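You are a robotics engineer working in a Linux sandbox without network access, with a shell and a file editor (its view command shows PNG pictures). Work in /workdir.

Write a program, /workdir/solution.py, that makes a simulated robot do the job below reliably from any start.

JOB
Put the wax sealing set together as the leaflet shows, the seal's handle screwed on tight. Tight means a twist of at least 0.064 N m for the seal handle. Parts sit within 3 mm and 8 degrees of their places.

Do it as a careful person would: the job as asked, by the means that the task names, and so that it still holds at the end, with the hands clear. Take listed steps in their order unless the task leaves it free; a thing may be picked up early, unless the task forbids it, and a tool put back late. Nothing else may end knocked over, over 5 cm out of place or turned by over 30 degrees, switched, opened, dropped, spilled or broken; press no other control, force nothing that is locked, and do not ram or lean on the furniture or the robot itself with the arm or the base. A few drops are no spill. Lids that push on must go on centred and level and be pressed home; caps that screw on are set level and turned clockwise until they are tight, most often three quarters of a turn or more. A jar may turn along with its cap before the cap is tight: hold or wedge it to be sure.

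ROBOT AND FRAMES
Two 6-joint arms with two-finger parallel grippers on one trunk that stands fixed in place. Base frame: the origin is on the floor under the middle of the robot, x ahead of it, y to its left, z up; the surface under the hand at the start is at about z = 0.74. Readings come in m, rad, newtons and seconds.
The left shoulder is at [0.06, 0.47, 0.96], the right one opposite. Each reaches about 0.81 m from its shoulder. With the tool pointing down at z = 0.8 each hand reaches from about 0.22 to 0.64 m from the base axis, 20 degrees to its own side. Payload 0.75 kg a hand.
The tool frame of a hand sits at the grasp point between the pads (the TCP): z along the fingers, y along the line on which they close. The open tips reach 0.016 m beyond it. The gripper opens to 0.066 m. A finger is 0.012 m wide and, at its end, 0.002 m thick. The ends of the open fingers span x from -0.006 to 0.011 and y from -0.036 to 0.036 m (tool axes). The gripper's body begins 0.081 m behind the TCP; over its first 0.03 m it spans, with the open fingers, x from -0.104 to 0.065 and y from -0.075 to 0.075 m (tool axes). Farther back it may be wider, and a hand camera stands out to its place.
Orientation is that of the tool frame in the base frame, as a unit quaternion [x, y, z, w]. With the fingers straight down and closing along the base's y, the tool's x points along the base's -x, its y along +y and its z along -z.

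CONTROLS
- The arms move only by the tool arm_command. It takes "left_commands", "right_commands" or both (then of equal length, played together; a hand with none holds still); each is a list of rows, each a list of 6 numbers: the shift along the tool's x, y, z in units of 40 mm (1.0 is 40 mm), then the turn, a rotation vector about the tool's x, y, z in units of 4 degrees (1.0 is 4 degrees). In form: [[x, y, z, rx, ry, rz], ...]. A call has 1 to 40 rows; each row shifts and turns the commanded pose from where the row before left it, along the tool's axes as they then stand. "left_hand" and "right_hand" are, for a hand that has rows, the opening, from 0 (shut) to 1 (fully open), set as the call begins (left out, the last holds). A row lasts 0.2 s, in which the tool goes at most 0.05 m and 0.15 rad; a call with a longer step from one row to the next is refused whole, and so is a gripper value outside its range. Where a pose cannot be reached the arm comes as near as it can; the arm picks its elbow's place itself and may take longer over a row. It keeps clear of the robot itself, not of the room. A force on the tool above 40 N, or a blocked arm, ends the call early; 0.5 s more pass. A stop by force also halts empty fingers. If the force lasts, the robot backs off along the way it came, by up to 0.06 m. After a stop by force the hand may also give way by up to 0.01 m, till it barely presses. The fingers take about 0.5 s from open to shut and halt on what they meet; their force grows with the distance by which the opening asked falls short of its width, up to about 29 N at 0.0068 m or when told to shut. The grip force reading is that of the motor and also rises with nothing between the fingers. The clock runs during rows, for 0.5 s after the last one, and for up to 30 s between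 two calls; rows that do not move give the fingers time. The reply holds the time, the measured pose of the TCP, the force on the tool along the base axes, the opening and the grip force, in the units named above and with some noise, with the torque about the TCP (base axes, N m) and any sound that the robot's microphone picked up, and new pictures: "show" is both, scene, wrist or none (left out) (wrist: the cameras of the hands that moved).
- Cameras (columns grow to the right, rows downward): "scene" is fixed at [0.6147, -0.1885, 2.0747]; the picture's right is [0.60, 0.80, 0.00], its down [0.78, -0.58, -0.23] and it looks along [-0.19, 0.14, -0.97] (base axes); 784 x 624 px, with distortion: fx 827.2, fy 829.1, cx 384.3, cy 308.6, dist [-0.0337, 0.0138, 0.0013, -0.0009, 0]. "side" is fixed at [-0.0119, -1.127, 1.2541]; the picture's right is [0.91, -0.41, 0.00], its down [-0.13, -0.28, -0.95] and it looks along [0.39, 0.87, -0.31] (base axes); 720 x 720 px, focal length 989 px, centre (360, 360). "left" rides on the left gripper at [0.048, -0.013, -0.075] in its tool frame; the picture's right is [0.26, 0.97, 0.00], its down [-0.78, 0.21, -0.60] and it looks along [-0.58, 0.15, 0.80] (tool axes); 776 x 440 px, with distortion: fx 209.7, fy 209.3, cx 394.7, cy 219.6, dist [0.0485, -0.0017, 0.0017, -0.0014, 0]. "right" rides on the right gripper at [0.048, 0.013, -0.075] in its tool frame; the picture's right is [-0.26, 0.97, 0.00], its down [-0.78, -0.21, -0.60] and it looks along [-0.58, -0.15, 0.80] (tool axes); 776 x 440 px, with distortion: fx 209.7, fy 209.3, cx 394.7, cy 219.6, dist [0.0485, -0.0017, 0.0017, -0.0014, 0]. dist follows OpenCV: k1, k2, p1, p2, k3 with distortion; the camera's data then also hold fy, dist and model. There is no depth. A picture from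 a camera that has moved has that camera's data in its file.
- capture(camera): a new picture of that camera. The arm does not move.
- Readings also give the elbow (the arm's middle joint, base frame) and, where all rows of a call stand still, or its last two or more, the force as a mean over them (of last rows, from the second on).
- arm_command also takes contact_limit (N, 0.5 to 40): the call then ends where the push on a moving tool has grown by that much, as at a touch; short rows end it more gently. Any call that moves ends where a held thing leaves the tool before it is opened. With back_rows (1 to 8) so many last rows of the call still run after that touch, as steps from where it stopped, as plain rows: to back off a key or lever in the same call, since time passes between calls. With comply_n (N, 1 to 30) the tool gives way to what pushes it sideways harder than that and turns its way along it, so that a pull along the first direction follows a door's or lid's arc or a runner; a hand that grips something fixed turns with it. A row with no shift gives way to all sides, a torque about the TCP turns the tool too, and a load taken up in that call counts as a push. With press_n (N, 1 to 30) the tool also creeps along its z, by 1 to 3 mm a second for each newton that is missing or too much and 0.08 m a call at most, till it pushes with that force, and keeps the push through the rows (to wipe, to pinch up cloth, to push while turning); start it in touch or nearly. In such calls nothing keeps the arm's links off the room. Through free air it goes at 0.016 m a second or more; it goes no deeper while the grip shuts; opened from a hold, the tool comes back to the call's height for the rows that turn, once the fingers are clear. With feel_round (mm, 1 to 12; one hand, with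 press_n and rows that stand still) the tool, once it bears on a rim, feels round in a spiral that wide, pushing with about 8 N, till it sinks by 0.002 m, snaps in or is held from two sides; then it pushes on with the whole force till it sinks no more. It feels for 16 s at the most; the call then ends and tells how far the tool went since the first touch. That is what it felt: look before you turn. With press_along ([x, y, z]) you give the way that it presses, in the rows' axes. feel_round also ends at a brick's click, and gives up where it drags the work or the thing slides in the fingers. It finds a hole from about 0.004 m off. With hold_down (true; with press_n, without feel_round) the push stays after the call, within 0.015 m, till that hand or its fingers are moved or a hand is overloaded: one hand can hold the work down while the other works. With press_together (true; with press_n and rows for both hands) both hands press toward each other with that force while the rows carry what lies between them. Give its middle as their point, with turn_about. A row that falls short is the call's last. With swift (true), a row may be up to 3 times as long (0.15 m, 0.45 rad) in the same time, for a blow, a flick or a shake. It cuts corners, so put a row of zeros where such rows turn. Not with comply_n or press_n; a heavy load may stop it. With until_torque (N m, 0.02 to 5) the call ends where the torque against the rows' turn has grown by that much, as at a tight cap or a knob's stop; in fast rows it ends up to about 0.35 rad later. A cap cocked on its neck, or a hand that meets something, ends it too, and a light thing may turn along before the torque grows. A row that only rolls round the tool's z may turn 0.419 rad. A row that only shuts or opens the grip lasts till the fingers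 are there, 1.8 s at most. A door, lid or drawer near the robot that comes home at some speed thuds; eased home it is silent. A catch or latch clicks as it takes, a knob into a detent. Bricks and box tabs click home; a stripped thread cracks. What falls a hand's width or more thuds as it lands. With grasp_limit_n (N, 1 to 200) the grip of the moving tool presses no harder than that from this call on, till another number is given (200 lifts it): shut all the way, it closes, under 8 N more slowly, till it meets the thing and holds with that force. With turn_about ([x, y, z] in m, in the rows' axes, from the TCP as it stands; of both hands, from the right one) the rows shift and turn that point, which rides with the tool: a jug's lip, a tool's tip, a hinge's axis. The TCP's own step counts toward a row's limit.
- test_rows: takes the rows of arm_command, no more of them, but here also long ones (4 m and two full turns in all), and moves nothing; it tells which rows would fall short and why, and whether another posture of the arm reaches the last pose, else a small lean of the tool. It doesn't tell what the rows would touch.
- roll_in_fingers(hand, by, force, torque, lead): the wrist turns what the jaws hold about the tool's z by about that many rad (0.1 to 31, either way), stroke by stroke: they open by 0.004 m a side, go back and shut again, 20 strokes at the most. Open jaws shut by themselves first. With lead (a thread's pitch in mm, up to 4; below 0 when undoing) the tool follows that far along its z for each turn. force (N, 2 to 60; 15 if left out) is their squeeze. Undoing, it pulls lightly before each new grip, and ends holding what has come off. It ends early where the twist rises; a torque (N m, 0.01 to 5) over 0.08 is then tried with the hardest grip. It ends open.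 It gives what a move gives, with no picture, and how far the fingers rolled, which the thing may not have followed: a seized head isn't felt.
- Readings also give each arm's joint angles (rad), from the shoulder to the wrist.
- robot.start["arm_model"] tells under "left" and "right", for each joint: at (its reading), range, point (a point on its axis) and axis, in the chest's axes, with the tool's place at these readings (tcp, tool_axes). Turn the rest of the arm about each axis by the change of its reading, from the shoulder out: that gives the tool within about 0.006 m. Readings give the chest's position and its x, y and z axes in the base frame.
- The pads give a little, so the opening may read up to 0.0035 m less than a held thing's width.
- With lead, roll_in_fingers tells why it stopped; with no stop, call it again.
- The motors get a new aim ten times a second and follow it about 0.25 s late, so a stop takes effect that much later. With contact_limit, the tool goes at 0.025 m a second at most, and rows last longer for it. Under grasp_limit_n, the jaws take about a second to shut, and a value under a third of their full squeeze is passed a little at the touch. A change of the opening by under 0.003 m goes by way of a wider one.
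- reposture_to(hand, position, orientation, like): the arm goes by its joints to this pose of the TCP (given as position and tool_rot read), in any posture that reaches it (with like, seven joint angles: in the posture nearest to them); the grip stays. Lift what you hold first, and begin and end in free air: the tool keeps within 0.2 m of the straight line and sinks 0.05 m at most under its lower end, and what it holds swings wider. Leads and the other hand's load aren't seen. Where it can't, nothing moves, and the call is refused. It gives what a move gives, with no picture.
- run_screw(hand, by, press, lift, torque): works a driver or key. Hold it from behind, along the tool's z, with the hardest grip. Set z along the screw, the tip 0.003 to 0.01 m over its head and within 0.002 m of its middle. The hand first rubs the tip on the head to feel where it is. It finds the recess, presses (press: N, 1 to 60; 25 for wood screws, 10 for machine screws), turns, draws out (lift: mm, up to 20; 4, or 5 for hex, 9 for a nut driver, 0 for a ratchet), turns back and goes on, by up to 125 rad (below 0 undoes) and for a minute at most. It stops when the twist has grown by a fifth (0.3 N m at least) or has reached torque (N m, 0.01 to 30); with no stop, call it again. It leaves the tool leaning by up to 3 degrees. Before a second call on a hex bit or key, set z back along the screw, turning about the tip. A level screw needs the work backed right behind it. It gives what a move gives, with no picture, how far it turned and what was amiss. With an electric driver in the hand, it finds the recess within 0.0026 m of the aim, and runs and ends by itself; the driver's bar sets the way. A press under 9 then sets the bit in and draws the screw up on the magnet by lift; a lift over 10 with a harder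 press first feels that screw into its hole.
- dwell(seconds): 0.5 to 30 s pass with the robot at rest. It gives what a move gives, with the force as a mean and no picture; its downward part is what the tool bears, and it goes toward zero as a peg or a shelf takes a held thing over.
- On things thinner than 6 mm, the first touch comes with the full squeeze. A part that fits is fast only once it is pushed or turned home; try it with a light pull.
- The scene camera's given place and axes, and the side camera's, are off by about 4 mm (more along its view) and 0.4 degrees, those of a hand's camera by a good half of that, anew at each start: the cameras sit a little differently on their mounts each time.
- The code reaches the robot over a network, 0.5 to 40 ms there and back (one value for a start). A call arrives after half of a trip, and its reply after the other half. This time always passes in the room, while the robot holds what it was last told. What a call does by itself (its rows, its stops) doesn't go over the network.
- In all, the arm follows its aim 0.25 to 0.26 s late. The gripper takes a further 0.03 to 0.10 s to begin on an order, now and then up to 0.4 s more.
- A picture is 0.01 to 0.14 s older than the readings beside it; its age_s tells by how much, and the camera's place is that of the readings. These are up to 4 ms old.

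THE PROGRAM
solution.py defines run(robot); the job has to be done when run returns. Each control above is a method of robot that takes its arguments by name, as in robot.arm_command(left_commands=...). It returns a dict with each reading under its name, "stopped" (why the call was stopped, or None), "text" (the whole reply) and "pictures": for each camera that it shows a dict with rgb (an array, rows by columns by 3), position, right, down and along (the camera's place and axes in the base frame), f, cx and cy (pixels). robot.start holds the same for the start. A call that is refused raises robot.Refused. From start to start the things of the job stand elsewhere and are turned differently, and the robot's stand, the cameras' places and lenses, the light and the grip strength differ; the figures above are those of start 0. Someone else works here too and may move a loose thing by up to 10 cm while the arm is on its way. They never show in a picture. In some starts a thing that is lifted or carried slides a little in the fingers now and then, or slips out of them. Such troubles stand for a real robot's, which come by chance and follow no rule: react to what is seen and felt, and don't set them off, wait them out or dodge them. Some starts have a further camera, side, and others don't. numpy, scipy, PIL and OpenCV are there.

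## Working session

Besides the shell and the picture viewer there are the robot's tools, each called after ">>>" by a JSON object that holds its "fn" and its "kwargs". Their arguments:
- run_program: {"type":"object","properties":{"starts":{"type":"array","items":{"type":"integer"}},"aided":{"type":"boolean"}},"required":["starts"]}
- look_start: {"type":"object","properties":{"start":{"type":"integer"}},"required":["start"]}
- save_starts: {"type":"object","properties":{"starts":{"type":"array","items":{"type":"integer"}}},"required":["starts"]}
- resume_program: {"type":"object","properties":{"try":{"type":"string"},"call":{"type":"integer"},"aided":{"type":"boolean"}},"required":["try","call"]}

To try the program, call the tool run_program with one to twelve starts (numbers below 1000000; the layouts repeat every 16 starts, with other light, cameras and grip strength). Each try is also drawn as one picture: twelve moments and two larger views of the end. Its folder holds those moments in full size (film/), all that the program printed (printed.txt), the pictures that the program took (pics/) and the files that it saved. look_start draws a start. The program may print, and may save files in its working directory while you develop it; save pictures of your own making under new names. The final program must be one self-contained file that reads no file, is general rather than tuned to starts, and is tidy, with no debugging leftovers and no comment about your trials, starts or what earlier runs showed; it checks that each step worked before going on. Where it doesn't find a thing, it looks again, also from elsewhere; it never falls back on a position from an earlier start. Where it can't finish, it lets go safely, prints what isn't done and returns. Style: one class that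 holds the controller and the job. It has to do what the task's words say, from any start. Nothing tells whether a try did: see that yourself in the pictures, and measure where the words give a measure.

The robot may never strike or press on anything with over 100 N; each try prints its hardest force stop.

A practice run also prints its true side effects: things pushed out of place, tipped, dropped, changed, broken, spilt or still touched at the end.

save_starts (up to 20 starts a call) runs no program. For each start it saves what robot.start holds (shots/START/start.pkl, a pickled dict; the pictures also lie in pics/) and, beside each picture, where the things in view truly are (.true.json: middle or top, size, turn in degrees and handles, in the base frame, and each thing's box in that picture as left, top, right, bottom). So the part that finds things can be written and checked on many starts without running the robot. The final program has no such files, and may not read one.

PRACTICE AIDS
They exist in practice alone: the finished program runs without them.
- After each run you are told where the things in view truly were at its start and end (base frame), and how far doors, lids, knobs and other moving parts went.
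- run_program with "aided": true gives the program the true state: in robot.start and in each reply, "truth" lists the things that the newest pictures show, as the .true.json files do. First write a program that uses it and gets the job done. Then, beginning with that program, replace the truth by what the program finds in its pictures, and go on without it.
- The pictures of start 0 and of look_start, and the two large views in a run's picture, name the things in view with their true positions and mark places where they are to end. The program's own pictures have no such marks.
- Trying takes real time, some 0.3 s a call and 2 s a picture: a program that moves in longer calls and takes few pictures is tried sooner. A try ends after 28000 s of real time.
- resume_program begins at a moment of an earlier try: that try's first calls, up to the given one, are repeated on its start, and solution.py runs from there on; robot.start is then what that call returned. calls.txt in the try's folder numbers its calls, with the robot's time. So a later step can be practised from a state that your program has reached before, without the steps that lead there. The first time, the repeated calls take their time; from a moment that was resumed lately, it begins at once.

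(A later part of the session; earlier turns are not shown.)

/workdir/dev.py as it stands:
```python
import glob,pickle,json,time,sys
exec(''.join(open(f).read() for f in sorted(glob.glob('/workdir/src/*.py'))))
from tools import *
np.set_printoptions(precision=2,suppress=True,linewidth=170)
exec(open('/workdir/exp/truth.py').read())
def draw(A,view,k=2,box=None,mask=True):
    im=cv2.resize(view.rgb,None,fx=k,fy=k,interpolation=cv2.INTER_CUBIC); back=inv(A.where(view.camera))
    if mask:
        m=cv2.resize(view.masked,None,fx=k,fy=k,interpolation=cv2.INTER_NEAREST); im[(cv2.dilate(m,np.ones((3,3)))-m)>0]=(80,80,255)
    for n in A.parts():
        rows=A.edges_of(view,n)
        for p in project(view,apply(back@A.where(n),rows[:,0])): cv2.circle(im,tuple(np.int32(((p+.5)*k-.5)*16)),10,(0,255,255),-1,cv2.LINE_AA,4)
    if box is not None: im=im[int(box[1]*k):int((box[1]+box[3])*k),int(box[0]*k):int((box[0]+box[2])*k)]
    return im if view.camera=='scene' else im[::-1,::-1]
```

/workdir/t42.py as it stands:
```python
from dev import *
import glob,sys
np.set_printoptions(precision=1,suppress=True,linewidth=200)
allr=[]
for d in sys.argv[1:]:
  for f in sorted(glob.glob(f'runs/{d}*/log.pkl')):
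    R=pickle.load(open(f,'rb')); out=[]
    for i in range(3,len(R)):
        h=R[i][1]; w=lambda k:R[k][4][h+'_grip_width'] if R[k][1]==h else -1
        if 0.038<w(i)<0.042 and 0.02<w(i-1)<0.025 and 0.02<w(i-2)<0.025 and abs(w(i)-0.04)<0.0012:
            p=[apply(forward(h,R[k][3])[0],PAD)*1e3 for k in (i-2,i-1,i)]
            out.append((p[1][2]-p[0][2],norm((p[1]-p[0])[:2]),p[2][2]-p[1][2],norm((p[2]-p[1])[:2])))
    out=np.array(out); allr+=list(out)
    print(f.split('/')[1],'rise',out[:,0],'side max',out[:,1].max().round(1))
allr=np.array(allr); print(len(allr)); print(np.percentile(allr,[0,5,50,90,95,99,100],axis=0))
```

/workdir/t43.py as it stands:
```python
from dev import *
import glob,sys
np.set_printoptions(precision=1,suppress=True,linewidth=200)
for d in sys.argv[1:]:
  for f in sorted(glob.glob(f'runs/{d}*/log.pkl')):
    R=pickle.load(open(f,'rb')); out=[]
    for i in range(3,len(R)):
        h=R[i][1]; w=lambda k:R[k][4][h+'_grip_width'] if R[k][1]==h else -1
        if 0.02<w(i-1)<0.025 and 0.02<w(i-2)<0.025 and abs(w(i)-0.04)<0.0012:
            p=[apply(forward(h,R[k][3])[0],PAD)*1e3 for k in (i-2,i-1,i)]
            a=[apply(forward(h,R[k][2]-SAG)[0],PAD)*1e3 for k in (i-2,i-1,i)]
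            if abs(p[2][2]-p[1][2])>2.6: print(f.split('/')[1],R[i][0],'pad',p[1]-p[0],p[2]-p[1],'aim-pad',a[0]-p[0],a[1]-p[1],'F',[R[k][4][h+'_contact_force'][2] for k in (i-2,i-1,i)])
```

>>> {"fn": "run_program", "kwargs": {"starts": [111,127,128,129,130,131,132,135,138,140,141,142], "aided": true}}

```text
start 111: the program ran to its end; ended at 1000 s after 665 calls; force stops 0; side effects: none; picture: runs/032_start111/film.png
truly, at the start (base frame, m): sealing set board middle [0.506, -0.059, 0.747], turned -84.0 degrees; tealight middle [0.505, 0.115, 0.747], turned -136.0 degrees; stove pillar middle [0.367, 0.095, 0.773], turned -78.0 degrees; stove pillar middle [0.376, 0.05, 0.773], turned -78.0 degrees; stove pillar middle [0.386, 0.005, 0.773], turned -78.0 degrees; stove ring middle [0.517, -0.236, 0.745], turned -168.0 degrees; melting spoon middle [0.356, -0.201, 0.748], turned -97.0 degrees; square seal head middle [0.571, 0.228, 0.75], turned -52.0 degrees; seal handle middle [0.418, -0.235, 0.773], turned 20.0 degrees; pillar rack middle [0.381, 0.028, 0.746], turned -78.0 degrees; maple washi roll middle [0.306, -0.454, 0.755], turned -90.0 degrees; daisy washi roll middle [0.379, -0.454, 0.747], turned -90.0 degrees; starry washi roll middle [0.452, -0.454, 0.747], turned -90.0 degrees; maple washi roll middle [0.379, -0.527, 0.747], turned -90.0 degrees; spotted washi roll middle [0.306, -0.527, 0.747], turned -90.0 degrees; starry washi roll middle [0.452, -0.527, 0.747], turned -90.0 degrees
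truly, at the end (base frame, m): sealing set board middle [0.506, -0.06, 0.747], turned -84.0 degrees; tealight middle [0.502, -0.024, 0.759], turned -161.0 degrees; stove pillar middle [0.533, -0.021, 0.775], turned -98.0 degrees; stove pillar middle [0.484, 0.001, 0.775], turned -69.0 degrees; stove pillar middle [0.49, -0.053, 0.775], turned -99.0 degrees; stove ring middle [0.502, -0.025, 0.801], turned 155.0 degrees; melting spoon middle [0.483, -0.059, 0.805], turned -119.0 degrees; square seal head middle [0.511, -0.114, 0.761], turned -177.0 degrees; seal handle middle [0.511, -0.114, 0.797], turned 15.0 degrees; maple washi roll middle [0.306, -0.454, 0.755], turned -90.0 degrees; spotted washi roll middle [0.306, -0.527, 0.747], turned -90.0 degrees; letter-w type block middle [0.376, 0.483, 0.752], turned -86.0 degrees; locking wedge middle [0.361, 0.55, 0.75], turned -10.0 degrees; daisy washi roll middle [0.379, -0.454, 0.747], turned -90.0 degrees; maple washi roll middle [0.379, -0.527, 0.747], turned -90.0 degrees; letter-t type block middle [0.411, 0.41, 0.752], turned -85.0 degrees
The set is together and the handle is tight. [P99]

start 127: the program ran to its end; ended at 1037 s after 681 calls; force stops 0; side effects: none; picture: runs/032_start127/film.png
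truly, at the start (base frame, m): sealing set board middle [0.506, -0.06, 0.747], turned -84.0 degrees; tealight middle [0.505, 0.115, 0.747], turned -136.0 degrees; stove pillar middle [0.367, 0.095, 0.773], turned -78.0 degrees; stove pillar middle [0.376, 0.05, 0.773], turned -78.0 degrees; stove pillar middle [0.386, 0.005, 0.773], turned -78.0 degrees; stove ring middle [0.517, -0.236, 0.745], turned -168.0 degrees; melting spoon middle [0.356, -0.201, 0.748], turned -97.0 degrees; square seal head middle [0.571, 0.228, 0.75], turned -52.0 degrees; seal handle middle [0.418, -0.235, 0.773], turned 20.0 degrees; pillar rack middle [0.381, 0.027, 0.746], turned -78.0 degrees; starry washi roll middle [0.452, -0.454, 0.747], turned -90.0 degrees; daisy washi roll middle [0.379, -0.454, 0.747], turned -90.0 degrees; starry washi roll middle [0.452, -0.527, 0.747], turned -90.0 degrees; fern washi roll middle [0.525, -0.527, 0.747], turned -90.0 degrees; maple washi roll middle [0.306, -0.454, 0.755], turned -90.0 degrees; maple washi roll middle [0.379, -0.527, 0.747], turned -90.0 degrees
truly, at the end (base frame, m): sealing set board middle [0.505, -0.06, 0.747], turned -85.0 degrees; tealight middle [0.502, -0.024, 0.759], turned -152.0 degrees; stove pillar middle [0.489, -0.052, 0.775], turned -85.0 degrees; stove pillar middle [0.485, 0.001, 0.775], turned -88.0 degrees; stove pillar middle [0.533, -0.021, 0.775], turned -84.0 degrees; stove ring middle [0.503, -0.023, 0.801], turned 155.0 degrees; melting spoon middle [0.482, -0.058, 0.805], turned -120.0 degrees; square seal head middle [0.51, -0.113, 0.761], turned 2.0 degrees; seal handle middle [0.51, -0.113, 0.797], turned 15.0 degrees; maple washi roll middle [0.306, -0.454, 0.755], turned -90.0 degrees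; letter-w type block middle [0.376, 0.483, 0.752], turned -86.0 degrees; spotted washi roll middle [0.306, -0.527, 0.747], turned -90.0 degrees; locking wedge middle [0.361, 0.55, 0.75], turned -10.0 degrees; daisy washi roll middle [0.379, -0.454, 0.747], turned -90.0 degrees; letter-t type block middle [0.411, 0.41, 0.752], turned -85.0 degrees; maple washi roll middle [0.379, -0.527, 0.747], turned -90.0 degrees
Step failed: not where it should be: head [P60]
The set is together and the handle is tight. [P101]

start 128: the program ran to its end; ended at 939 s after 671 calls; force stops 0; side effects: none; picture: runs/032_start128/film.png
truly, at the start (base frame, m): sealing set board middle [0.515, 0.005, 0.747], turned -78.0 degrees; tealight middle [0.521, 0.21, 0.747], turned 20.0 degrees; stove pillar middle [0.377, 0.136, 0.773], turned -79.0 degrees; stove pillar middle [0.386, 0.091, 0.773], turned -79.0 degrees; stove pillar middle [0.395, 0.046, 0.773], turned -79.0 degrees; stove ring middle [0.514, -0.255, 0.745], turned 140.0 degrees; melting spoon middle [0.347, -0.108, 0.748], turned -88.0 degrees; square seal head middle [0.457, -0.146, 0.75], turned -77.0 degrees; seal handle middle [0.512, -0.135, 0.773], turned -162.0 degrees; pillar rack middle [0.39, 0.068, 0.746], turned -79.0 degrees; letter-m type block middle [0.426, 0.33, 0.752], turned -87.0 degrees; letter-u type block middle [0.511, 0.335, 0.752], turned -94.0 degrees; letter-t type block middle [0.411, 0.41, 0.752], turned -85.0 degrees; letter-w type block middle [0.376, 0.483, 0.752], turned -86.0 degrees; maple washi roll middle [0.306, -0.454, 0.755], turned -90.0 degrees; daisy washi roll middle [0.379, -0.454, 0.747], turned -90.0 degrees
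truly, at the end (base frame, m): sealing set board middle [0.518, 0.002, 0.747], turned -80.0 degrees; tealight middle [0.511, 0.037, 0.759], turned -13.0 degrees; stove pillar middle [0.543, 0.043, 0.775], turned -49.0 degrees; stove pillar middle [0.501, 0.008, 0.775], turned -80.0 degrees; stove pillar middle [0.492, 0.061, 0.775], turned -80.0 degrees; stove ring middle [0.512, 0.037, 0.801], turned 160.0 degrees; melting spoon middle [0.494, 0.002, 0.805], turned -115.0 degrees; square seal head middle [0.527, -0.051, 0.761], turned -83.0 degrees; seal handle middle [0.527, -0.051, 0.797], turned -155.0 degrees; maple washi roll middle [0.306, -0.454, 0.755], turned -90.0 degrees; spotted washi roll middle [0.306, -0.527, 0.747], turned -90.0 degrees; letter-w type block middle [0.376, 0.483, 0.752], turned -86.0 degrees; locking wedge middle [0.361, 0.55, 0.75], turned -10.0 degrees; daisy washi roll middle [0.379, -0.454, 0.747], turned -90.0 degrees; maple washi roll middle [0.379, -0.527, 0.747], turned -90.0 degrees; letter-t type block middle [0.411, 0.41, 0.752], turned -85.0 degrees
The set is together and the handle is tight. [P94]

start 129: the program ran to its end; ended at 959 s after 687 calls; force stops 0; side effects: none; picture: runs/032_start129/film.png
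truly, at the start (base frame, m): sealing set board middle [0.516, -0.025, 0.747], turned -90.0 degrees; tealight middle [0.474, 0.135, 0.747], turned -58.0 degrees; stove pillar middle [0.384, 0.191, 0.773], turned -81.0 degrees; stove pillar middle [0.391, 0.146, 0.773], turned -81.0 degrees; stove pillar middle [0.398, 0.1, 0.773], turned -81.0 degrees; stove ring middle [0.525, -0.198, 0.745], turned -72.0 degrees; melting spoon middle [0.358, -0.158, 0.748], turned -80.0 degrees; square seal head middle [0.429, -0.224, 0.75], turned 173.0 degrees; seal handle middle [0.33, -0.021, 0.773], turned 37.0 degrees; pillar rack middle [0.394, 0.123, 0.746], turned -81.0 degrees; letter-m type block middle [0.426, 0.33, 0.752], turned -87.0 degrees; letter-u type block middle [0.511, 0.335, 0.752], turned -94.0 degrees; letter-t type block middle [0.411, 0.41, 0.752], turned -85.0 degrees; letter-w type block middle [0.376, 0.483, 0.752], turned -86.0 degrees; sealing set leaflet middle [0.695, -0.025, 0.873], turned -90.0 degrees; type holder middle [0.516, 0.505, 0.753], turned -90.0 degrees
truly, at the end (base frame, m): sealing set board middle [0.519, -0.025, 0.747], turned -92.0 degrees; tealight middle [0.52, 0.011, 0.759], turned -98.0 degrees; stove pillar middle [0.506, 0.039, 0.775], turned -78.0 degrees; stove pillar middle [0.504, -0.015, 0.775], turned -47.0 degrees; stove pillar middle [0.551, 0.01, 0.775], turned -46.0 degrees; stove ring middle [0.521, 0.012, 0.801], turned -92.0 degrees; melting spoon middle [0.497, -0.019, 0.805], turned -127.0 degrees; square seal head middle [0.517, -0.078, 0.761], turned -95.0 degrees; seal handle middle [0.517, -0.078, 0.797], turned 17.0 degrees; maple washi roll middle [0.306, -0.454, 0.755], turned -90.0 degrees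; spotted washi roll middle [0.306, -0.527, 0.747], turned -90.0 degrees; letter-w type block middle [0.376, 0.483, 0.752], turned -86.0 degrees; locking wedge middle [0.361, 0.55, 0.75], turned -10.0 degrees; daisy washi roll middle [0.379, -0.454, 0.747], turned -90.0 degrees; letter-t type block middle [0.411, 0.41, 0.752], turned -85.0 degrees; maple washi roll middle [0.379, -0.527, 0.747], turned -90.0 degrees
The set is together and the handle is tight. [P101]

start 130: the program ran to its end; ended at 1002 s after 666 calls; force stops 0; side effects: none; picture: runs/032_start130/film.png
truly, at the start (base frame, m): sealing set board middle [0.509, -0.031, 0.747], turned -87.0 degrees; tealight middle [0.523, 0.11, 0.747], turned 34.0 degrees; stove pillar middle [0.341, 0.156, 0.773], turned -90.0 degrees; stove pillar middle [0.342, 0.11, 0.773], turned -90.0 degrees; stove pillar middle [0.342, 0.064, 0.773], turned -90.0 degrees; stove ring middle [0.524, -0.198, 0.745], turned -144.0 degrees; melting spoon middle [0.382, -0.176, 0.748], turned -110.0 degrees; square seal head middle [0.384, -0.067, 0.75], turned -164.0 degrees; seal handle middle [0.483, 0.187, 0.773], turned 101.0 degrees; pillar rack middle [0.342, 0.087, 0.746], turned -90.0 degrees; letter-m type block middle [0.426, 0.33, 0.752], turned -87.0 degrees; letter-u type block middle [0.511, 0.335, 0.752], turned -94.0 degrees; letter-t type block middle [0.411, 0.41, 0.752], turned -85.0 degrees; letter-w type block middle [0.376, 0.483, 0.752], turned -86.0 degrees; type holder middle [0.516, 0.505, 0.753], turned -90.0 degrees; locking wedge middle [0.361, 0.55, 0.75], turned -10.0 degrees
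truly, at the end (base frame, m): sealing set board middle [0.51, -0.029, 0.747], turned -87.0 degrees; tealight middle [0.508, 0.006, 0.759], turned -21.0 degrees; stove pillar middle [0.491, 0.033, 0.775], turned -87.0 degrees; stove pillar middle [0.539, 0.008, 0.775], turned -42.0 degrees; stove pillar middle [0.494, -0.02, 0.775], turned -101.0 degrees; stove ring middle [0.509, 0.007, 0.801], turned -87.0 degrees; melting spoon middle [0.487, -0.028, 0.805], turned -122.0 degrees; square seal head middle [0.513, -0.083, 0.761], turned -90.0 degrees; seal handle middle [0.513, -0.083, 0.797], turned 177.0 degrees; maple washi roll middle [0.306, -0.454, 0.755], turned -90.0 degrees; spotted washi roll middle [0.306, -0.527, 0.747], turned -90.0 degrees; letter-w type block middle [0.376, 0.483, 0.752], turned -86.0 degrees; locking wedge middle [0.361, 0.55, 0.75], turned -10.0 degrees; daisy washi roll middle [0.379, -0.454, 0.747], turned -90.0 degrees; letter-t type block middle [0.411, 0.41, 0.752], turned -85.0 degrees; maple washi roll middle [0.379, -0.527, 0.747], turned -90.0 degrees
Step failed: not where it should be: ring [P42]
The set is together and the handle is tight. [P94]

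start 131: the program ran to its end; ended at 1027 s after 690 calls; force stops 0; side effects: none; picture: runs/032_start131/film.png
truly, at the start (base frame, m): sealing set board middle [0.481, -0.012, 0.747], turned -91.0 degrees; tealight middle [0.514, 0.221, 0.747], turned 50.0 degrees; stove pillar middle [0.376, 0.168, 0.773], turned -94.0 degrees; stove pillar middle [0.373, 0.122, 0.773], turned -94.0 degrees; stove pillar middle [0.37, 0.076, 0.773], turned -94.0 degrees; stove ring middle [0.526, -0.19, 0.745], turned -70.0 degrees; melting spoon middle [0.353, -0.206, 0.748], turned -86.0 degrees; square seal head middle [0.439, -0.139, 0.75], turned 122.0 degrees; seal handle middle [0.369, 0.239, 0.773], turned 117.0 degrees; letter-m type block middle [0.426, 0.33, 0.752], turned -87.0 degrees; letter-u type block middle [0.511, 0.335, 0.752], turned -94.0 degrees; pillar rack middle [0.372, 0.099, 0.746], turned -94.0 degrees; letter-t type block middle [0.411, 0.41, 0.752], turned -85.0 degrees; letter-w type block middle [0.376, 0.483, 0.752], turned -86.0 degrees; type holder middle [0.516, 0.505, 0.753], turned -90.0 degrees; letter-v type block middle [0.431, 0.545, 0.752], turned -95.0 degrees
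truly, at the end (base frame, m): sealing set board middle [0.479, -0.011, 0.747], turned -90.0 degrees; tealight middle [0.479, 0.024, 0.759], turned 29.0 degrees; stove pillar middle [0.51, 0.025, 0.775], turned 125.0 degrees; stove pillar middle [0.464, -0.002, 0.775], turned -89.0 degrees; stove pillar middle [0.463, 0.052, 0.775], turned -102.0 degrees; stove ring middle [0.479, 0.024, 0.801], turned -90.0 degrees; melting spoon middle [0.457, -0.008, 0.805], turned -124.0 degrees; square seal head middle [0.48, -0.065, 0.761], turned 178.0 degrees; seal handle middle [0.48, -0.065, 0.797], turned -173.0 degrees; maple washi roll middle [0.306, -0.454, 0.755], turned -90.0 degrees; letter-w type block middle [0.376, 0.483, 0.752], turned -86.0 degrees; spotted washi roll middle [0.306, -0.527, 0.747], turned -90.0 degrees; locking wedge middle [0.361, 0.55, 0.75], turned -10.0 degrees; daisy washi roll middle [0.379, -0.454, 0.747], turned -90.0 degrees; letter-t type block middle [0.411, 0.41, 0.752], turned -85.0 degrees; maple washi roll middle [0.379, -0.527, 0.747], turned -90.0 degrees
Step failed: stopped in row 9 (right hand): the held thing left the tool; the commanded pose is now the measured one [P63]
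The set is together and the handle is tight. [P106]

start 132: the program ran to its end; ended at 1026 s after 731 calls; force stops 0; side effects: none; picture: runs/032_start132/film.png
truly, at the start (base frame, m): sealing set board middle [0.535, -0.053, 0.747], turned -90.0 degrees; tealight middle [0.525, 0.274, 0.747], turned -83.0 degrees; stove pillar middle [0.426, 0.162, 0.773], turned -96.0 degrees; stove pillar middle [0.42, 0.116, 0.773], turned -96.0 degrees; stove pillar middle [0.415, 0.07, 0.773], turned -96.0 degrees; stove ring middle [0.466, -0.229, 0.745], turned -19.0 degrees; melting spoon middle [0.352, -0.168, 0.748], turned -90.0 degrees; square seal head middle [0.554, -0.259, 0.75], turned 141.0 degrees; seal handle middle [0.345, 0.073, 0.773], turned 11.0 degrees; pillar rack middle [0.418, 0.093, 0.746], turned -96.0 degrees; daisy washi roll middle [0.379, -0.454, 0.747], turned -90.0 degrees; sealing set leaflet middle [0.696, -0.053, 0.873], turned -90.0 degrees; maple washi roll middle [0.306, -0.454, 0.755], turned -90.0 degrees; starry washi roll middle [0.452, -0.454, 0.747], turned -90.0 degrees; letter-m type block middle [0.426, 0.33, 0.752], turned -87.0 degrees; letter-u type block middle [0.511, 0.335, 0.752], turned -94.0 degrees
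truly, at the end (base frame, m): sealing set board middle [0.542, -0.052, 0.747], turned -100.0 degrees; tealight middle [0.548, -0.017, 0.759], turned -59.0 degrees; stove pillar middle [0.579, -0.022, 0.775], turned -21.0 degrees; stove pillar middle [0.538, 0.012, 0.775], turned -99.0 degrees; stove pillar middle [0.528, -0.041, 0.775], turned -109.0 degrees; stove ring middle [0.549, -0.016, 0.801], turned 21.0 degrees; melting spoon middle [0.521, -0.046, 0.805], turned -134.0 degrees; square seal head middle [0.533, -0.105, 0.761], turned 167.0 degrees; seal handle middle [0.533, -0.105, 0.797], turned -12.0 degrees; maple washi roll middle [0.306, -0.454, 0.755], turned -90.0 degrees; spotted washi roll middle [0.306, -0.527, 0.747], turned -90.0 degrees; daisy washi roll middle [0.379, -0.454, 0.747], turned -90.0 degrees; letter-w type block middle [0.376, 0.483, 0.752], turned -86.0 degrees; maple washi roll middle [0.379, -0.527, 0.747], turned -90.0 degrees; striped washi roll middle [0.306, -0.6, 0.747], turned -90.0 degrees; locking wedge middle [0.361, 0.55, 0.75], turned -10.0 degrees
Step failed: stopped in row 1 (right hand): the held thing left the tool; the commanded pose is now the measured one [P55]
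The set is together and the handle is tight. [P99]

start 135: the program ran to its end; ended at 1732 s after 958 calls; force stops 0; side effects: none; picture: runs/032_start135/film.png
truly, at the start (base frame, m): sealing set board middle [0.52, 0.003, 0.747], turned -90.0 degrees; tealight middle [0.489, 0.216, 0.747], turned 53.0 degrees; stove pillar middle [0.403, 0.176, 0.773], turned -92.0 degrees; stove pillar middle [0.401, 0.13, 0.773], turned -92.0 degrees; stove pillar middle [0.399, 0.084, 0.773], turned -92.0 degrees; stove ring middle [0.491, -0.225, 0.745], turned -129.0 degrees; melting spoon middle [0.351, -0.201, 0.748], turned -96.0 degrees; square seal head middle [0.367, -0.07, 0.75], turned 110.0 degrees; seal handle middle [0.425, 0.275, 0.773], turned -82.0 degrees; pillar rack middle [0.4, 0.107, 0.746], turned -92.0 degrees; letter-m type block middle [0.426, 0.33, 0.752], turned -87.0 degrees; letter-u type block middle [0.511, 0.335, 0.752], turned -94.0 degrees; letter-t type block middle [0.411, 0.41, 0.752], turned -85.0 degrees; letter-w type block middle [0.376, 0.483, 0.752], turned -86.0 degrees; sealing set leaflet middle [0.685, -0.053, 0.873], turned -88.0 degrees; maple washi roll middle [0.306, -0.454, 0.755], turned -90.0 degrees
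truly, at the end (base frame, m): sealing set board middle [0.523, 0.003, 0.747], turned -89.0 degrees; tealight middle [0.522, 0.038, 0.759], turned 13.0 degrees; stove pillar middle [0.507, 0.012, 0.775], turned -104.0 degrees; stove pillar middle [0.553, 0.039, 0.775], turned -129.0 degrees; stove pillar middle [0.507, 0.065, 0.775], turned -89.0 degrees; stove ring middle [0.522, 0.039, 0.801], turned -90.0 degrees; melting spoon middle [0.5, 0.007, 0.805], turned -124.0 degrees; square seal head middle [0.523, -0.051, 0.761], turned 178.0 degrees; seal handle middle [0.523, -0.051, 0.797], turned -58.0 degrees; maple washi roll middle [0.306, -0.454, 0.755], turned -90.0 degrees; spotted washi roll middle [0.306, -0.527, 0.747], turned -90.0 degrees; letter-w type block middle [0.376, 0.483, 0.752], turned -86.0 degrees; daisy washi roll middle [0.379, -0.454, 0.747], turned -90.0 degrees; locking wedge middle [0.361, 0.55, 0.75], turned -10.0 degrees; maple washi roll middle [0.379, -0.527, 0.747], turned -90.0 degrees; letter-t type block middle [0.411, 0.41, 0.752], turned -85.0 degrees
Step failed: not where it should be: ring [P42]
Step failed: not where it should be: handle [P79]
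Step failed: not where it should be: spoon [P93]
Step failed: not where it should be: handle [P116]
Step failed: not where it should be: handle [P120]
The set is together and the handle is tight. [P149]
CAP [P149]

start 138: the program ran to its end; ended at 920 s after 619 calls; force stops 0; side effects: none; picture: runs/032_start138/film.png
truly, at the start (base frame, m): sealing set board middle [0.501, 0.007, 0.747], turned 98.0 degrees; tealight middle [0.537, 0.204, 0.747], turned 133.0 degrees; stove pillar middle [0.394, 0.151, 0.773], turned -90.0 degrees; stove pillar middle [0.393, 0.105, 0.773], turned -90.0 degrees; stove pillar middle [0.393, 0.059, 0.773], turned -90.0 degrees; stove ring middle [0.49, -0.186, 0.745], turned -171.0 degrees; melting spoon middle [0.383, -0.165, 0.748], turned -103.0 degrees; square seal head middle [0.375, 0.282, 0.75], turned -27.0 degrees; seal handle middle [0.382, -0.055, 0.773], turned 41.0 degrees; pillar rack middle [0.393, 0.082, 0.746], turned -90.0 degrees; letter-m type block middle [0.426, 0.33, 0.752], turned -87.0 degrees; sealing set leaflet middle [0.688, -0.038, 0.873], turned -89.0 degrees; daisy washi roll middle [0.379, -0.454, 0.747], turned -90.0 degrees; maple washi roll middle [0.306, -0.454, 0.755], turned -90.0 degrees; starry washi roll middle [0.452, -0.454, 0.747], turned -90.0 degrees; letter-u type block middle [0.511, 0.335, 0.752], turned -94.0 degrees
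truly, at the end (base frame, m): sealing set board middle [0.502, 0.005, 0.747], turned 98.0 degrees; tealight middle [0.507, -0.031, 0.759], turned 79.0 degrees; stove pillar middle [0.519, -0.002, 0.775], turned -143.0 degrees; stove pillar middle [0.477, -0.035, 0.775], turned -129.0 degrees; stove pillar middle [0.526, -0.055, 0.775], turned -112.0 degrees; stove ring middle [0.507, -0.03, 0.801], turned -142.0 degrees; melting spoon middle [0.525, 0.006, 0.805], turned 63.0 degrees; square seal head middle [0.495, 0.059, 0.761], turned 5.0 degrees; seal handle middle [0.495, 0.059, 0.797], turned 58.0 degrees; maple washi roll middle [0.306, -0.454, 0.755], turned -90.0 degrees; spotted washi roll middle [0.306, -0.527, 0.747], turned -90.0 degrees; letter-w type block middle [0.376, 0.483, 0.752], turned -86.0 degrees; daisy washi roll middle [0.379, -0.454, 0.747], turned -90.0 degrees; locking wedge middle [0.361, 0.55, 0.75], turned -10.0 degrees; maple washi roll middle [0.379, -0.527, 0.747], turned -90.0 degrees; letter-t type block middle [0.411, 0.41, 0.752], turned -85.0 degrees
The set is together and the handle is tight. [P91]

start 140: the program ran to its end; ended at 1240 s after 849 calls; force stops 0; side effects: none; picture: runs/032_start140/film.png
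truly, at the start (base frame, m): sealing set board middle [0.551, 0.059, 0.747], turned -107.0 degrees; tealight middle [0.527, 0.224, 0.747], turned -20.0 degrees; stove pillar middle [0.418, 0.155, 0.773], turned -90.0 degrees; stove pillar middle [0.418, 0.109, 0.773], turned -90.0 degrees; stove pillar middle [0.418, 0.063, 0.773], turned -90.0 degrees; stove ring middle [0.558, -0.23, 0.745], turned 9.0 degrees; melting spoon middle [0.436, -0.14, 0.748], turned -71.0 degrees; square seal head middle [0.419, 0.231, 0.75], turned -89.0 degrees; seal handle middle [0.461, 0.234, 0.773], turned -4.0 degrees; pillar rack middle [0.418, 0.086, 0.746], turned -90.0 degrees; letter-m type block middle [0.476, 0.33, 0.752], turned -87.0 degrees; letter-t type block middle [0.461, 0.41, 0.752], turned -85.0 degrees; letter-u type block middle [0.561, 0.335, 0.752], turned -94.0 degrees; letter-w type block middle [0.426, 0.483, 0.752], turned -86.0 degrees; locking wedge middle [0.411, 0.55, 0.75], turned -10.0 degrees; letter-v type block middle [0.481, 0.545, 0.752], turned -95.0 degrees
truly, at the end (base frame, m): sealing set board middle [0.549, 0.061, 0.747], turned -111.0 degrees; tealight middle [0.561, 0.095, 0.759], turned -28.0 degrees; stove pillar middle [0.59, 0.083, 0.775], turned -51.0 degrees; stove pillar middle [0.557, 0.125, 0.775], turned -81.0 degrees; stove pillar middle [0.538, 0.075, 0.775], turned -96.0 degrees; stove ring middle [0.562, 0.095, 0.801], turned 9.0 degrees; melting spoon middle [0.53, 0.073, 0.805], turned -145.0 degrees; square seal head middle [0.529, 0.011, 0.761], turned -24.0 degrees; seal handle middle [0.529, 0.011, 0.797], turned 8.0 degrees; maple washi roll middle [0.356, -0.454, 0.755], turned -90.0 degrees; spotted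 washi roll middle [0.356, -0.527, 0.747], turned -90.0 degrees; letter-w type block middle [0.426, 0.483, 0.752], turned -86.0 degrees; daisy washi roll middle [0.429, -0.454, 0.747], turned -90.0 degrees; striped washi roll middle [0.356, -0.6, 0.747], turned -90.0 degrees; locking wedge middle [0.411, 0.55, 0.75], turned -10.0 degrees; maple washi roll middle [0.429, -0.527, 0.747], turned -90.0 degrees
Step failed: not where it should be: head [P96]
The set is together and the handle is tight. [P137]

start 141: the program ran to its end; ended at 1171 s after 778 calls; force stops 0; side effects: none; picture: runs/032_start141/film.png
truly, at the start (base frame, m): sealing set board middle [0.583, 0.018, 0.747], turned -90.0 degrees; tealight middle [0.544, 0.156, 0.747], turned -156.0 degrees; stove pillar middle [0.452, 0.159, 0.773], turned -106.0 degrees; stove pillar middle [0.44, 0.115, 0.773], turned -106.0 degrees; stove pillar middle [0.427, 0.071, 0.773], turned -106.0 degrees; stove ring middle [0.551, -0.151, 0.745], turned -92.0 degrees; melting spoon middle [0.46, -0.162, 0.748], turned -85.0 degrees; square seal head middle [0.49, -0.054, 0.75], turned -76.0 degrees; seal handle middle [0.493, 0.268, 0.773], turned -172.0 degrees; pillar rack middle [0.433, 0.093, 0.746], turned -106.0 degrees; letter-m type block middle [0.476, 0.38, 0.752], turned -87.0 degrees; letter-t type block middle [0.461, 0.46, 0.752], turned -85.0 degrees; maple washi roll middle [0.356, -0.404, 0.755], turned -90.0 degrees; letter-u type block middle [0.561, 0.385, 0.752], turned -94.0 degrees
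truly, at the end (base frame, m): sealing set board middle [0.583, 0.018, 0.747], turned -91.0 degrees; tealight middle [0.584, 0.053, 0.759], turned -164.0 degrees; stove pillar middle [0.614, 0.053, 0.775], turned -31.0 degrees; stove pillar middle [0.568, 0.08, 0.775], turned -104.0 degrees; stove pillar middle [0.568, 0.027, 0.775], turned -135.0 degrees; stove ring middle [0.583, 0.053, 0.801], turned -91.0 degrees; melting spoon middle [0.56, 0.023, 0.805], turned -126.0 degrees; square seal head middle [0.582, -0.036, 0.761], turned -93.0 degrees; seal handle middle [0.582, -0.036, 0.797], turned 174.0 degrees; maple washi roll middle [0.356, -0.404, 0.755], turned -90.0 degrees; spotted washi roll middle [0.356, -0.477, 0.747], turned -90.0 degrees; striped washi roll middle [0.356, -0.55, 0.747], turned -90.0 degrees; letter-w type block middle [0.426, 0.533, 0.752], turned -86.0 degrees; maple washi roll middle [0.429, -0.477, 0.747], turned -90.0 degrees; daisy washi roll middle [0.429, -0.404, 0.747], turned -90.0 degrees; letter-t type block middle [0.461, 0.46, 0.752], turned -85.0 degrees
Step failed: not where it should be: ring [P42]
The set is together and the handle is tight. [P120]

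start 142: the program ran to its end; ended at 1150 s after 784 calls; force stops 0; side effects: none; picture: runs/032_start142/film.png
truly, at the start (base frame, m): sealing set board middle [0.568, -0.005, 0.747], turned -94.0 degrees; tealight middle [0.593, 0.194, 0.747], turned -37.0 degrees; stove pillar middle [0.449, 0.151, 0.773], turned -88.0 degrees; stove pillar middle [0.45, 0.105, 0.773], turned -88.0 degrees; stove pillar middle [0.452, 0.059, 0.773], turned -88.0 degrees; stove ring middle [0.553, -0.214, 0.745], turned 89.0 degrees; melting spoon middle [0.448, -0.135, 0.748], turned -73.0 degrees; square seal head middle [0.371, -0.073, 0.75], turned -51.0 degrees; seal handle middle [0.399, 0.248, 0.773], turned 70.0 degrees; letter-m type block middle [0.476, 0.33, 0.752], turned -87.0 degrees; pillar rack middle [0.451, 0.082, 0.746], turned -88.0 degrees; letter-t type block middle [0.461, 0.41, 0.752], turned -85.0 degrees; letter-u type block middle [0.561, 0.335, 0.752], turned -94.0 degrees; letter-w type block middle [0.426, 0.483, 0.752], turned -86.0 degrees; locking wedge middle [0.411, 0.55, 0.75], turned -10.0 degrees
truly, at the end (base frame, m): sealing set board middle [0.569, -0.007, 0.747], turned -98.0 degrees; tealight middle [0.573, 0.028, 0.759], turned -22.0 degrees; stove pillar middle [0.555, 0.003, 0.775], turned -37.0 degrees; stove pillar middle [0.562, 0.057, 0.775], turned -82.0 degrees; stove pillar middle [0.605, 0.024, 0.775], turned -36.0 degrees; stove ring middle [0.574, 0.029, 0.801], turned 23.0 degrees; melting spoon middle [0.547, -0.001, 0.805], turned -132.0 degrees; square seal head middle [0.562, -0.061, 0.761], turned -10.0 degrees; seal handle middle [0.562, -0.061, 0.797], turned 79.0 degrees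; maple washi roll middle [0.356, -0.454, 0.755], turned -90.0 degrees; spotted washi roll middle [0.356, -0.527, 0.747], turned -90.0 degrees; letter-w type block middle [0.426, 0.483, 0.752], turned -86.0 degrees; locking wedge middle [0.411, 0.55, 0.75], turned -10.0 degrees; daisy washi roll middle [0.429, -0.454, 0.747], turned -90.0 degrees; striped washi roll middle [0.356, -0.6, 0.747], turned -90.0 degrees; maple washi roll middle [0.429, -0.527, 0.747], turned -90.0 degrees
Step failed: stopped in row 1 (right hand): the held thing left the tool; the commanded pose is now the measured one [P63]
Step failed: the head has slipped from the fingers [P68]
Step failed: stopped in row 2 (right hand): the held thing left the tool; the commanded pose is now the measured one [P68]
The set is together and the handle is tight. [P116]
```

```bash
cd /workdir && export OMP_NUM_THREADS=1 OPENBLAS_NUM_THREADS=1; cp -r src old/src_032; python brief.py 032; python t42.py 032 | cut -c1-150; python t43.py 032 | cut -c1-190
```

```text
032_111  S tea@89l25. pil1@157r25. pil3@233r10. pil2@284l20. rin@353r15. spo@418r5. hea@472l25_T. hea@546r0. han@613r5. screw@664r0x37:--------FF I END 1000
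032_127  S tea@90l25. pil1@151r25. pil3@216r20. pil2@271l20. rin@344r15. spo@408r5. hea@468l25 !where it should be: head! S hea@513l20_T. hea@572r15. han@643r5. screw@694r0x37:--------FF I END 1036
032_128  S tea@89l15. pil1@149l20. pil3@206l20. pil2@262l10. rin@323r25. spo@390r15. hea@452r15. han@516r20. screw@563r30x24:------------FF I END 939
032_129  S tea@90l20. pil1@154l25. pil3@212l25. pil2@266l15. rin@327r25. spo@389r10. hea@441r15. hea@493r25. han@547r10. screw@603r20x28:----------FF I END 959
032_130  S tea@89l20. pil1@154l25. pil3@205r20. pil2@273l15. rin@335r25 !where it should be: ring! S rin@375r25. spo@435r10. hea@490r15. han@550l40. screw@631r20x29:----------FF I END 1002
032_131  S tea@88l15. pil1@148l20. pil1@202l20. pil3@246l15. pil2@298l5. rin@346r20. spo@417r10 ! is now the measured one! S spo@476r5. hea@532r15. han@592l30. screw@657r10x33:---------FF I END 1026
032_132  S tea@89l30. pil1@151l35. pil3@206r20. pil2@285l20. rin@354r20.. spo@434r10 ! is now the measured one! S spo@487r10. hea@548r15. han@595r15. screw@658r15x29:----------FF I END 1026
032_135  S tea@87l20. pil1@146l25. pil2@201l15. pil3@249l20. rin@302r30 !where it should be: ring! S rin@344r30. ?pil I spo@407r15. hea@467r20. han@523l35. !ere it should be: handle! S ?han,spo I spo@721r20.. !here it should be: spoon! S ?spo I spo@897r31* spo@934l27_T. spo@1016r15. han@1088r20 !ere it should be: handle! S han@1149l40 !ere it should be: handle! S han@1284r50. screw@1378r25x24:------------FF END 1732
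032_138  S tea@90l25. pil2@153r20. pil3@230l20. pil1@299l20. rin@350r15. spo@415r31. hea@485l10. han@553l15. screw@601l15x31:---------FF I END 919
032_140  S tea@89l20. pil1@155l25. pil2@206l15. pil3@259l20. rin@308r5_T. rin@372r5_T. rin@422r5_T. rin@463l35. spo@540r35. hea@617l20_T. hea@690r30 !where it should be: head! S hea@735r30. han@796l25. screw@872l40x19:-----F----------FF I END 1240
032_141  S tea@90l25. pil1@146l35. pil3@202l30. pil2@262l20. rin@318r5 !where it should be: ring! S rin@366r10_T. rin@427l25. spo@494r30. hea@564r30. han@611l15_T. han@679r30. screw@752r40x17:------------------FF I END 1170
032_142  S tea@90l30. pil1@158l35. pil2@217l20. pil3@267l30. rin@324r40. spo@395r25. hea@457r20 ! is now the measured one! S hea@506r20 !slipped from the fingers! ! is now the measured one! S hea@548r20. han@605l20_T. han@670r20. screw@733r35x21:--------------FF I END 1150
032_start111 rise [ 0.1  0.1  0.   0.   0.2 -0.  -0.   0.   0.1  0. ] side max 0.2
032_start127 rise [-0.2 -0.1 -0.1  0.   0.5  0.2 -0.1  0.1 -0.2 -0. ] side max 0.6
032_start128 rise [-0.  -0.1  0.1 -0.  -0.   0.1 -0.1 -0.   0.2  0.1  0.3 -0.1 -0.  -0. ] side max 0.6
032_start129 rise [ 0.   0.1  0.3 -0.1  0.   0.2 -0.1  0.1 -0.   0.1 -0.   0.3] side max 0.8
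032_start130 rise [ 0.3  0.1 -0.  -0.   0.1 -0.2 -0.2  0.1  0.1 -0.   0.1  0. ] side max 0.4
032_start131 rise [ 0.  -0.1 -0.   0.1 -0.  -0.  -0.  -0.   0.2  0.  -0.2] side max 0.4
032_start132 rise [ 0.2  0.2  0.2  0.1  0.3  0.   0.2 -0.   0.1  0.1  0.2 -0.3  0.2] side max 1.4
032_start135 rise [ 0.3  0.2  0.3  0.3  0.1  0.2  0.1  0.3  0.8  0.4  0.2  0.6  0.1 -0.1] side max 0.5
032_start138 rise [ 0.3  0.1  0.1  0.2  0.1 -0.1  0.3  0.1  0.1 -0.  -0.2] side max 0.5
032_start140 rise [ 0.1 -0.   0.1 -0.  -0.1 -0.  -0.1  0.  -0.  -0.   0.1 -0.  -0.  -0.1 -0.1 -0.1 -0.   0.3] side max 0.7
032_start141 rise [ 0.1  0.2  0.2 -0.1  0.2  0.2  0.1  0.1  0.1  0.2  0.2  0.2  0.1 -0.   0.2  0.1  0.2  0.1 -0.2 -0. ] side max 0.8
032_start142 rise [ 0.1  0.   0.1 -0.   0.2  0.  -0.2  0.1 -0.1 -0.1 -0.  -0.   0.   0.1  0.1  0.1] side max 1.1
161
[[ -0.3   0.  -14.9   0. ]
 [ -0.2   0.   -4.2   0.2]
 [  0.1   0.2  -1.1   0.8]
 [  0.2   0.5   0.6   2. ]
 [  0.3   0.6   0.8   2.6]
 [  0.5   1.    1.2   3.2]
 [  0.8   1.4   1.6   4.8]]
032_start127 658 pad [ 0.2  0.  -0.2] [-0.4 -0.6 -4.1] aim-pad [ -7.8   2.5 -20.4] [ -4.6   3.8 -13.6] F [6.5, 8.3, 1.0]
032_start127 668 pad [ 0.1 -0.  -0. ] [-0.9 -0.9 -2.9] aim-pad [ -6.9   1.1 -20.6] [ -4.9   2.9 -14.4] F [7.0, 2.3, 0.5]
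032_start128 503 pad [-0.  -0.1 -0. ] [-1.  -0.3 -3. ] aim-pad [ -8.3   1.  -20.9] [ -2.4  -0.7 -10.3] F [6.9, 4.5, 1.4]
032_start128 519 pad [-0.  -0.   0.1] [-1.1  0.  -3.4] aim-pad [ -8.3   2.5 -20.3] [ -2.8  -0.8 -11.4] F [7.6, 2.6, 1.9]
032_start128 646 pad [-0.2  0.  -0. ] [-1.8 -0.1 -4.2] aim-pad [ -9.8  -1.2 -29.8] [ -4.   -2.  -17.9] F [9.8, 5.0, 3.3]
032_start130 547 pad [-0.1 -0.  -0.2] [-2.  -0.4 -2.6] aim-pad [ -9.6   2.7 -19.7] [ -3.3  -3.6 -12.4] F [5.8, 7.5, 2.0]
032_start130 644 pad [-0.1  0.2  0.1] [-0.7 -0.3 -2.8] aim-pad [-3.4 -4.1 -7. ] [ -4.8  -5.6 -16.1] F [5.9, 6.3, 1.0]
032_start132 519 pad [-0.1 -0.1  0.2] [-1.3  0.2 -3.7] aim-pad [-6.4  8.  -9.2] [-0.2  0.5 -1.8] F [7.0, 2.2, 0.9]
032_start132 646 pad [-0.3 -0.4  0.1] [-1.4 -0.6 -3.7] aim-pad [ -8.5   8.3 -10.7] [-1.4  2.  -4.1] F [6.0, 2.7, 2.2]
032_start132 686 pad [-0.1 -0.1  0.2] [-1.7 -0.4 -3.8] aim-pad [ -9.8  11.3 -11. ] [-1.4  2.1 -4.8] F [6.3, 2.4, 0.2]
032_start135 762 pad [0.2 0.1 0.3] [-1.2  0.7 -4.3] aim-pad [-12.4   1.7 -25.4] [ -3.5  -2.8 -16.2] F [8.8, 3.6, 1.1]
032_start135 807 pad [0.3 0.3 0.2] [-1.3  0.1 -4.1] aim-pad [-12.    2.1 -27. ] [ -3.7  -3.2 -17.8] F [9.4, 3.1, 0.6]
032_start135 846 pad [0.4 0.1 0.3] [-1.2 -1.3 -3.6] aim-pad [-15.8   5.3 -27.3] [ -4.1  -3.7 -17.2] F [8.1, 1.4, 1.2]
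032_start135 864 pad [ 0.5 -0.   0.8] [-1.1  0.4 -2.8] aim-pad [-14.6   4.1 -27.1] [ -3.9  -3.1 -18.2] F [8.4, 1.7, 1.1]
032_start135 904 pad [0.1 0.1 0.2] [-1.4 -0.3 -3. ] aim-pad [-13.7   3.1 -26.5] [ -4.9  -2.9 -17.7] F [7.6, 2.2, 2.1]
032_start135 951 pad [ 0.1  0.5 -0.1] [-1.3 -1.5 -8.9] aim-pad [-10.9  -9.4 -36.5] [ -5.7  -4.9 -23.6] F [13.4, 6.6, 1.4]
032_start138 449 pad [ 0.1 -0.4  0.1] [-0.5  0.9 -4.3] aim-pad [ -0.    5.6 -17.3] [ -0.9   3.4 -11.2] F [6.2, 10.7, 2.1]
032_start138 517 pad [ 0.  -0.2 -0.1] [-0.8  0.2 -3.2] aim-pad [  2.2   7.6 -17.3] [  0.1   3.3 -10. ] F [6.0, 9.5, 1.4]
032_start138 599 pad [ 0.5  0.  -0. ] [-0.8  0.5 -3. ] aim-pad [  1.    5.8 -17.1] [  0.1   2.3 -10.9] F [6.1, 6.7, 1.9]
032_start138 610 pad [ 0.1  0.2 -0.2] [-1.9  1.6 -6.1] aim-pad [1.  2.5 2.1] [ -0.4   4.7 -15.5] F [1.9, 8.5, 1.9]
032_start140 839 pad [0.5 0.  0.3] [ -3.1   3.7 -14.9] aim-pad [1.4 2.6 0.6] [ -6.6   6.2 -29.9] F [-0.8, 8.7, 2.2]
032_start141 729 pad [-0.4  0.2  0.2] [-1.4 -0.9 -3. ] aim-pad [ -8.2   0.6 -23.3] [ -1.3  -3.6 -12.3] F [7.7, 4.9, 1.3]
032_start142 521 pad [-0.  -0.1  0.1] [-1.8  0.3 -2.9] aim-pad [-1.2  3.9  2.9] [ 1.2  3.7 12.4] F [9.4, 6.6, 3.5]
032_start142 536 pad [0.3 0.1 0. ] [-2.4  1.6 -3.9] aim-pad [-2.9  6.1  3.4] [ 0.8  6.  13.4] F [8.7, 8.0, 2.0]
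032_start142 553 pad [ 0.2 -0.2  0.1] [-1.4  0.8 -3.8] aim-pad [-3.6  7.6  4.4] [ 1.7  6.  13.8] F [7.4, 6.0, 1.3]
032_start142 571 pad [ 0.3 -0.3 -0. ] [-2.  -0.1 -4.9] aim-pad [-2.6  7.1  4.9] [ 1.   6.  14.1] F [6.3, 6.9, 1.1]
032_start142 608 pad [0.3 0.1 0. ] [-2.6  0.9 -3.5] aim-pad [-4.7  9.9  5.4] [ 0.4  7.1 16.3] F [7.7, 5.7, 2.2]
032_start142 660 pad [ 0.7 -0.1 -0.1] [-2.6  1.3 -3.3] aim-pad [-4.5  8.9  5.7] [-1.1  6.4 14.8] F [7.8, 6.7, 1.0]
032_start142 728 pad [0.5 0.4 0. ] [-1.4  0.2 -4.2] aim-pad [-6.8 10.3  3.3] [ 0.2  5.6 13.3] F [8.3, 4.2, 1.6]
032_start142 744 pad [ 0.4 -0.2  0.1] [-1.7  0.7 -3.2] aim-pad [-6.5  9.8  4.2] [ 0.1  5.2 12.7] F [7.5, 5.0, 1.1]
032_start142 756 pad [-0.2 -0.1  0.1] [-2.1 -1.3 -5.9] aim-pad [-3.7  2.2 -2.6] [0.8 3.1 8. ] F [8.3, 6.5, 2.0]
```

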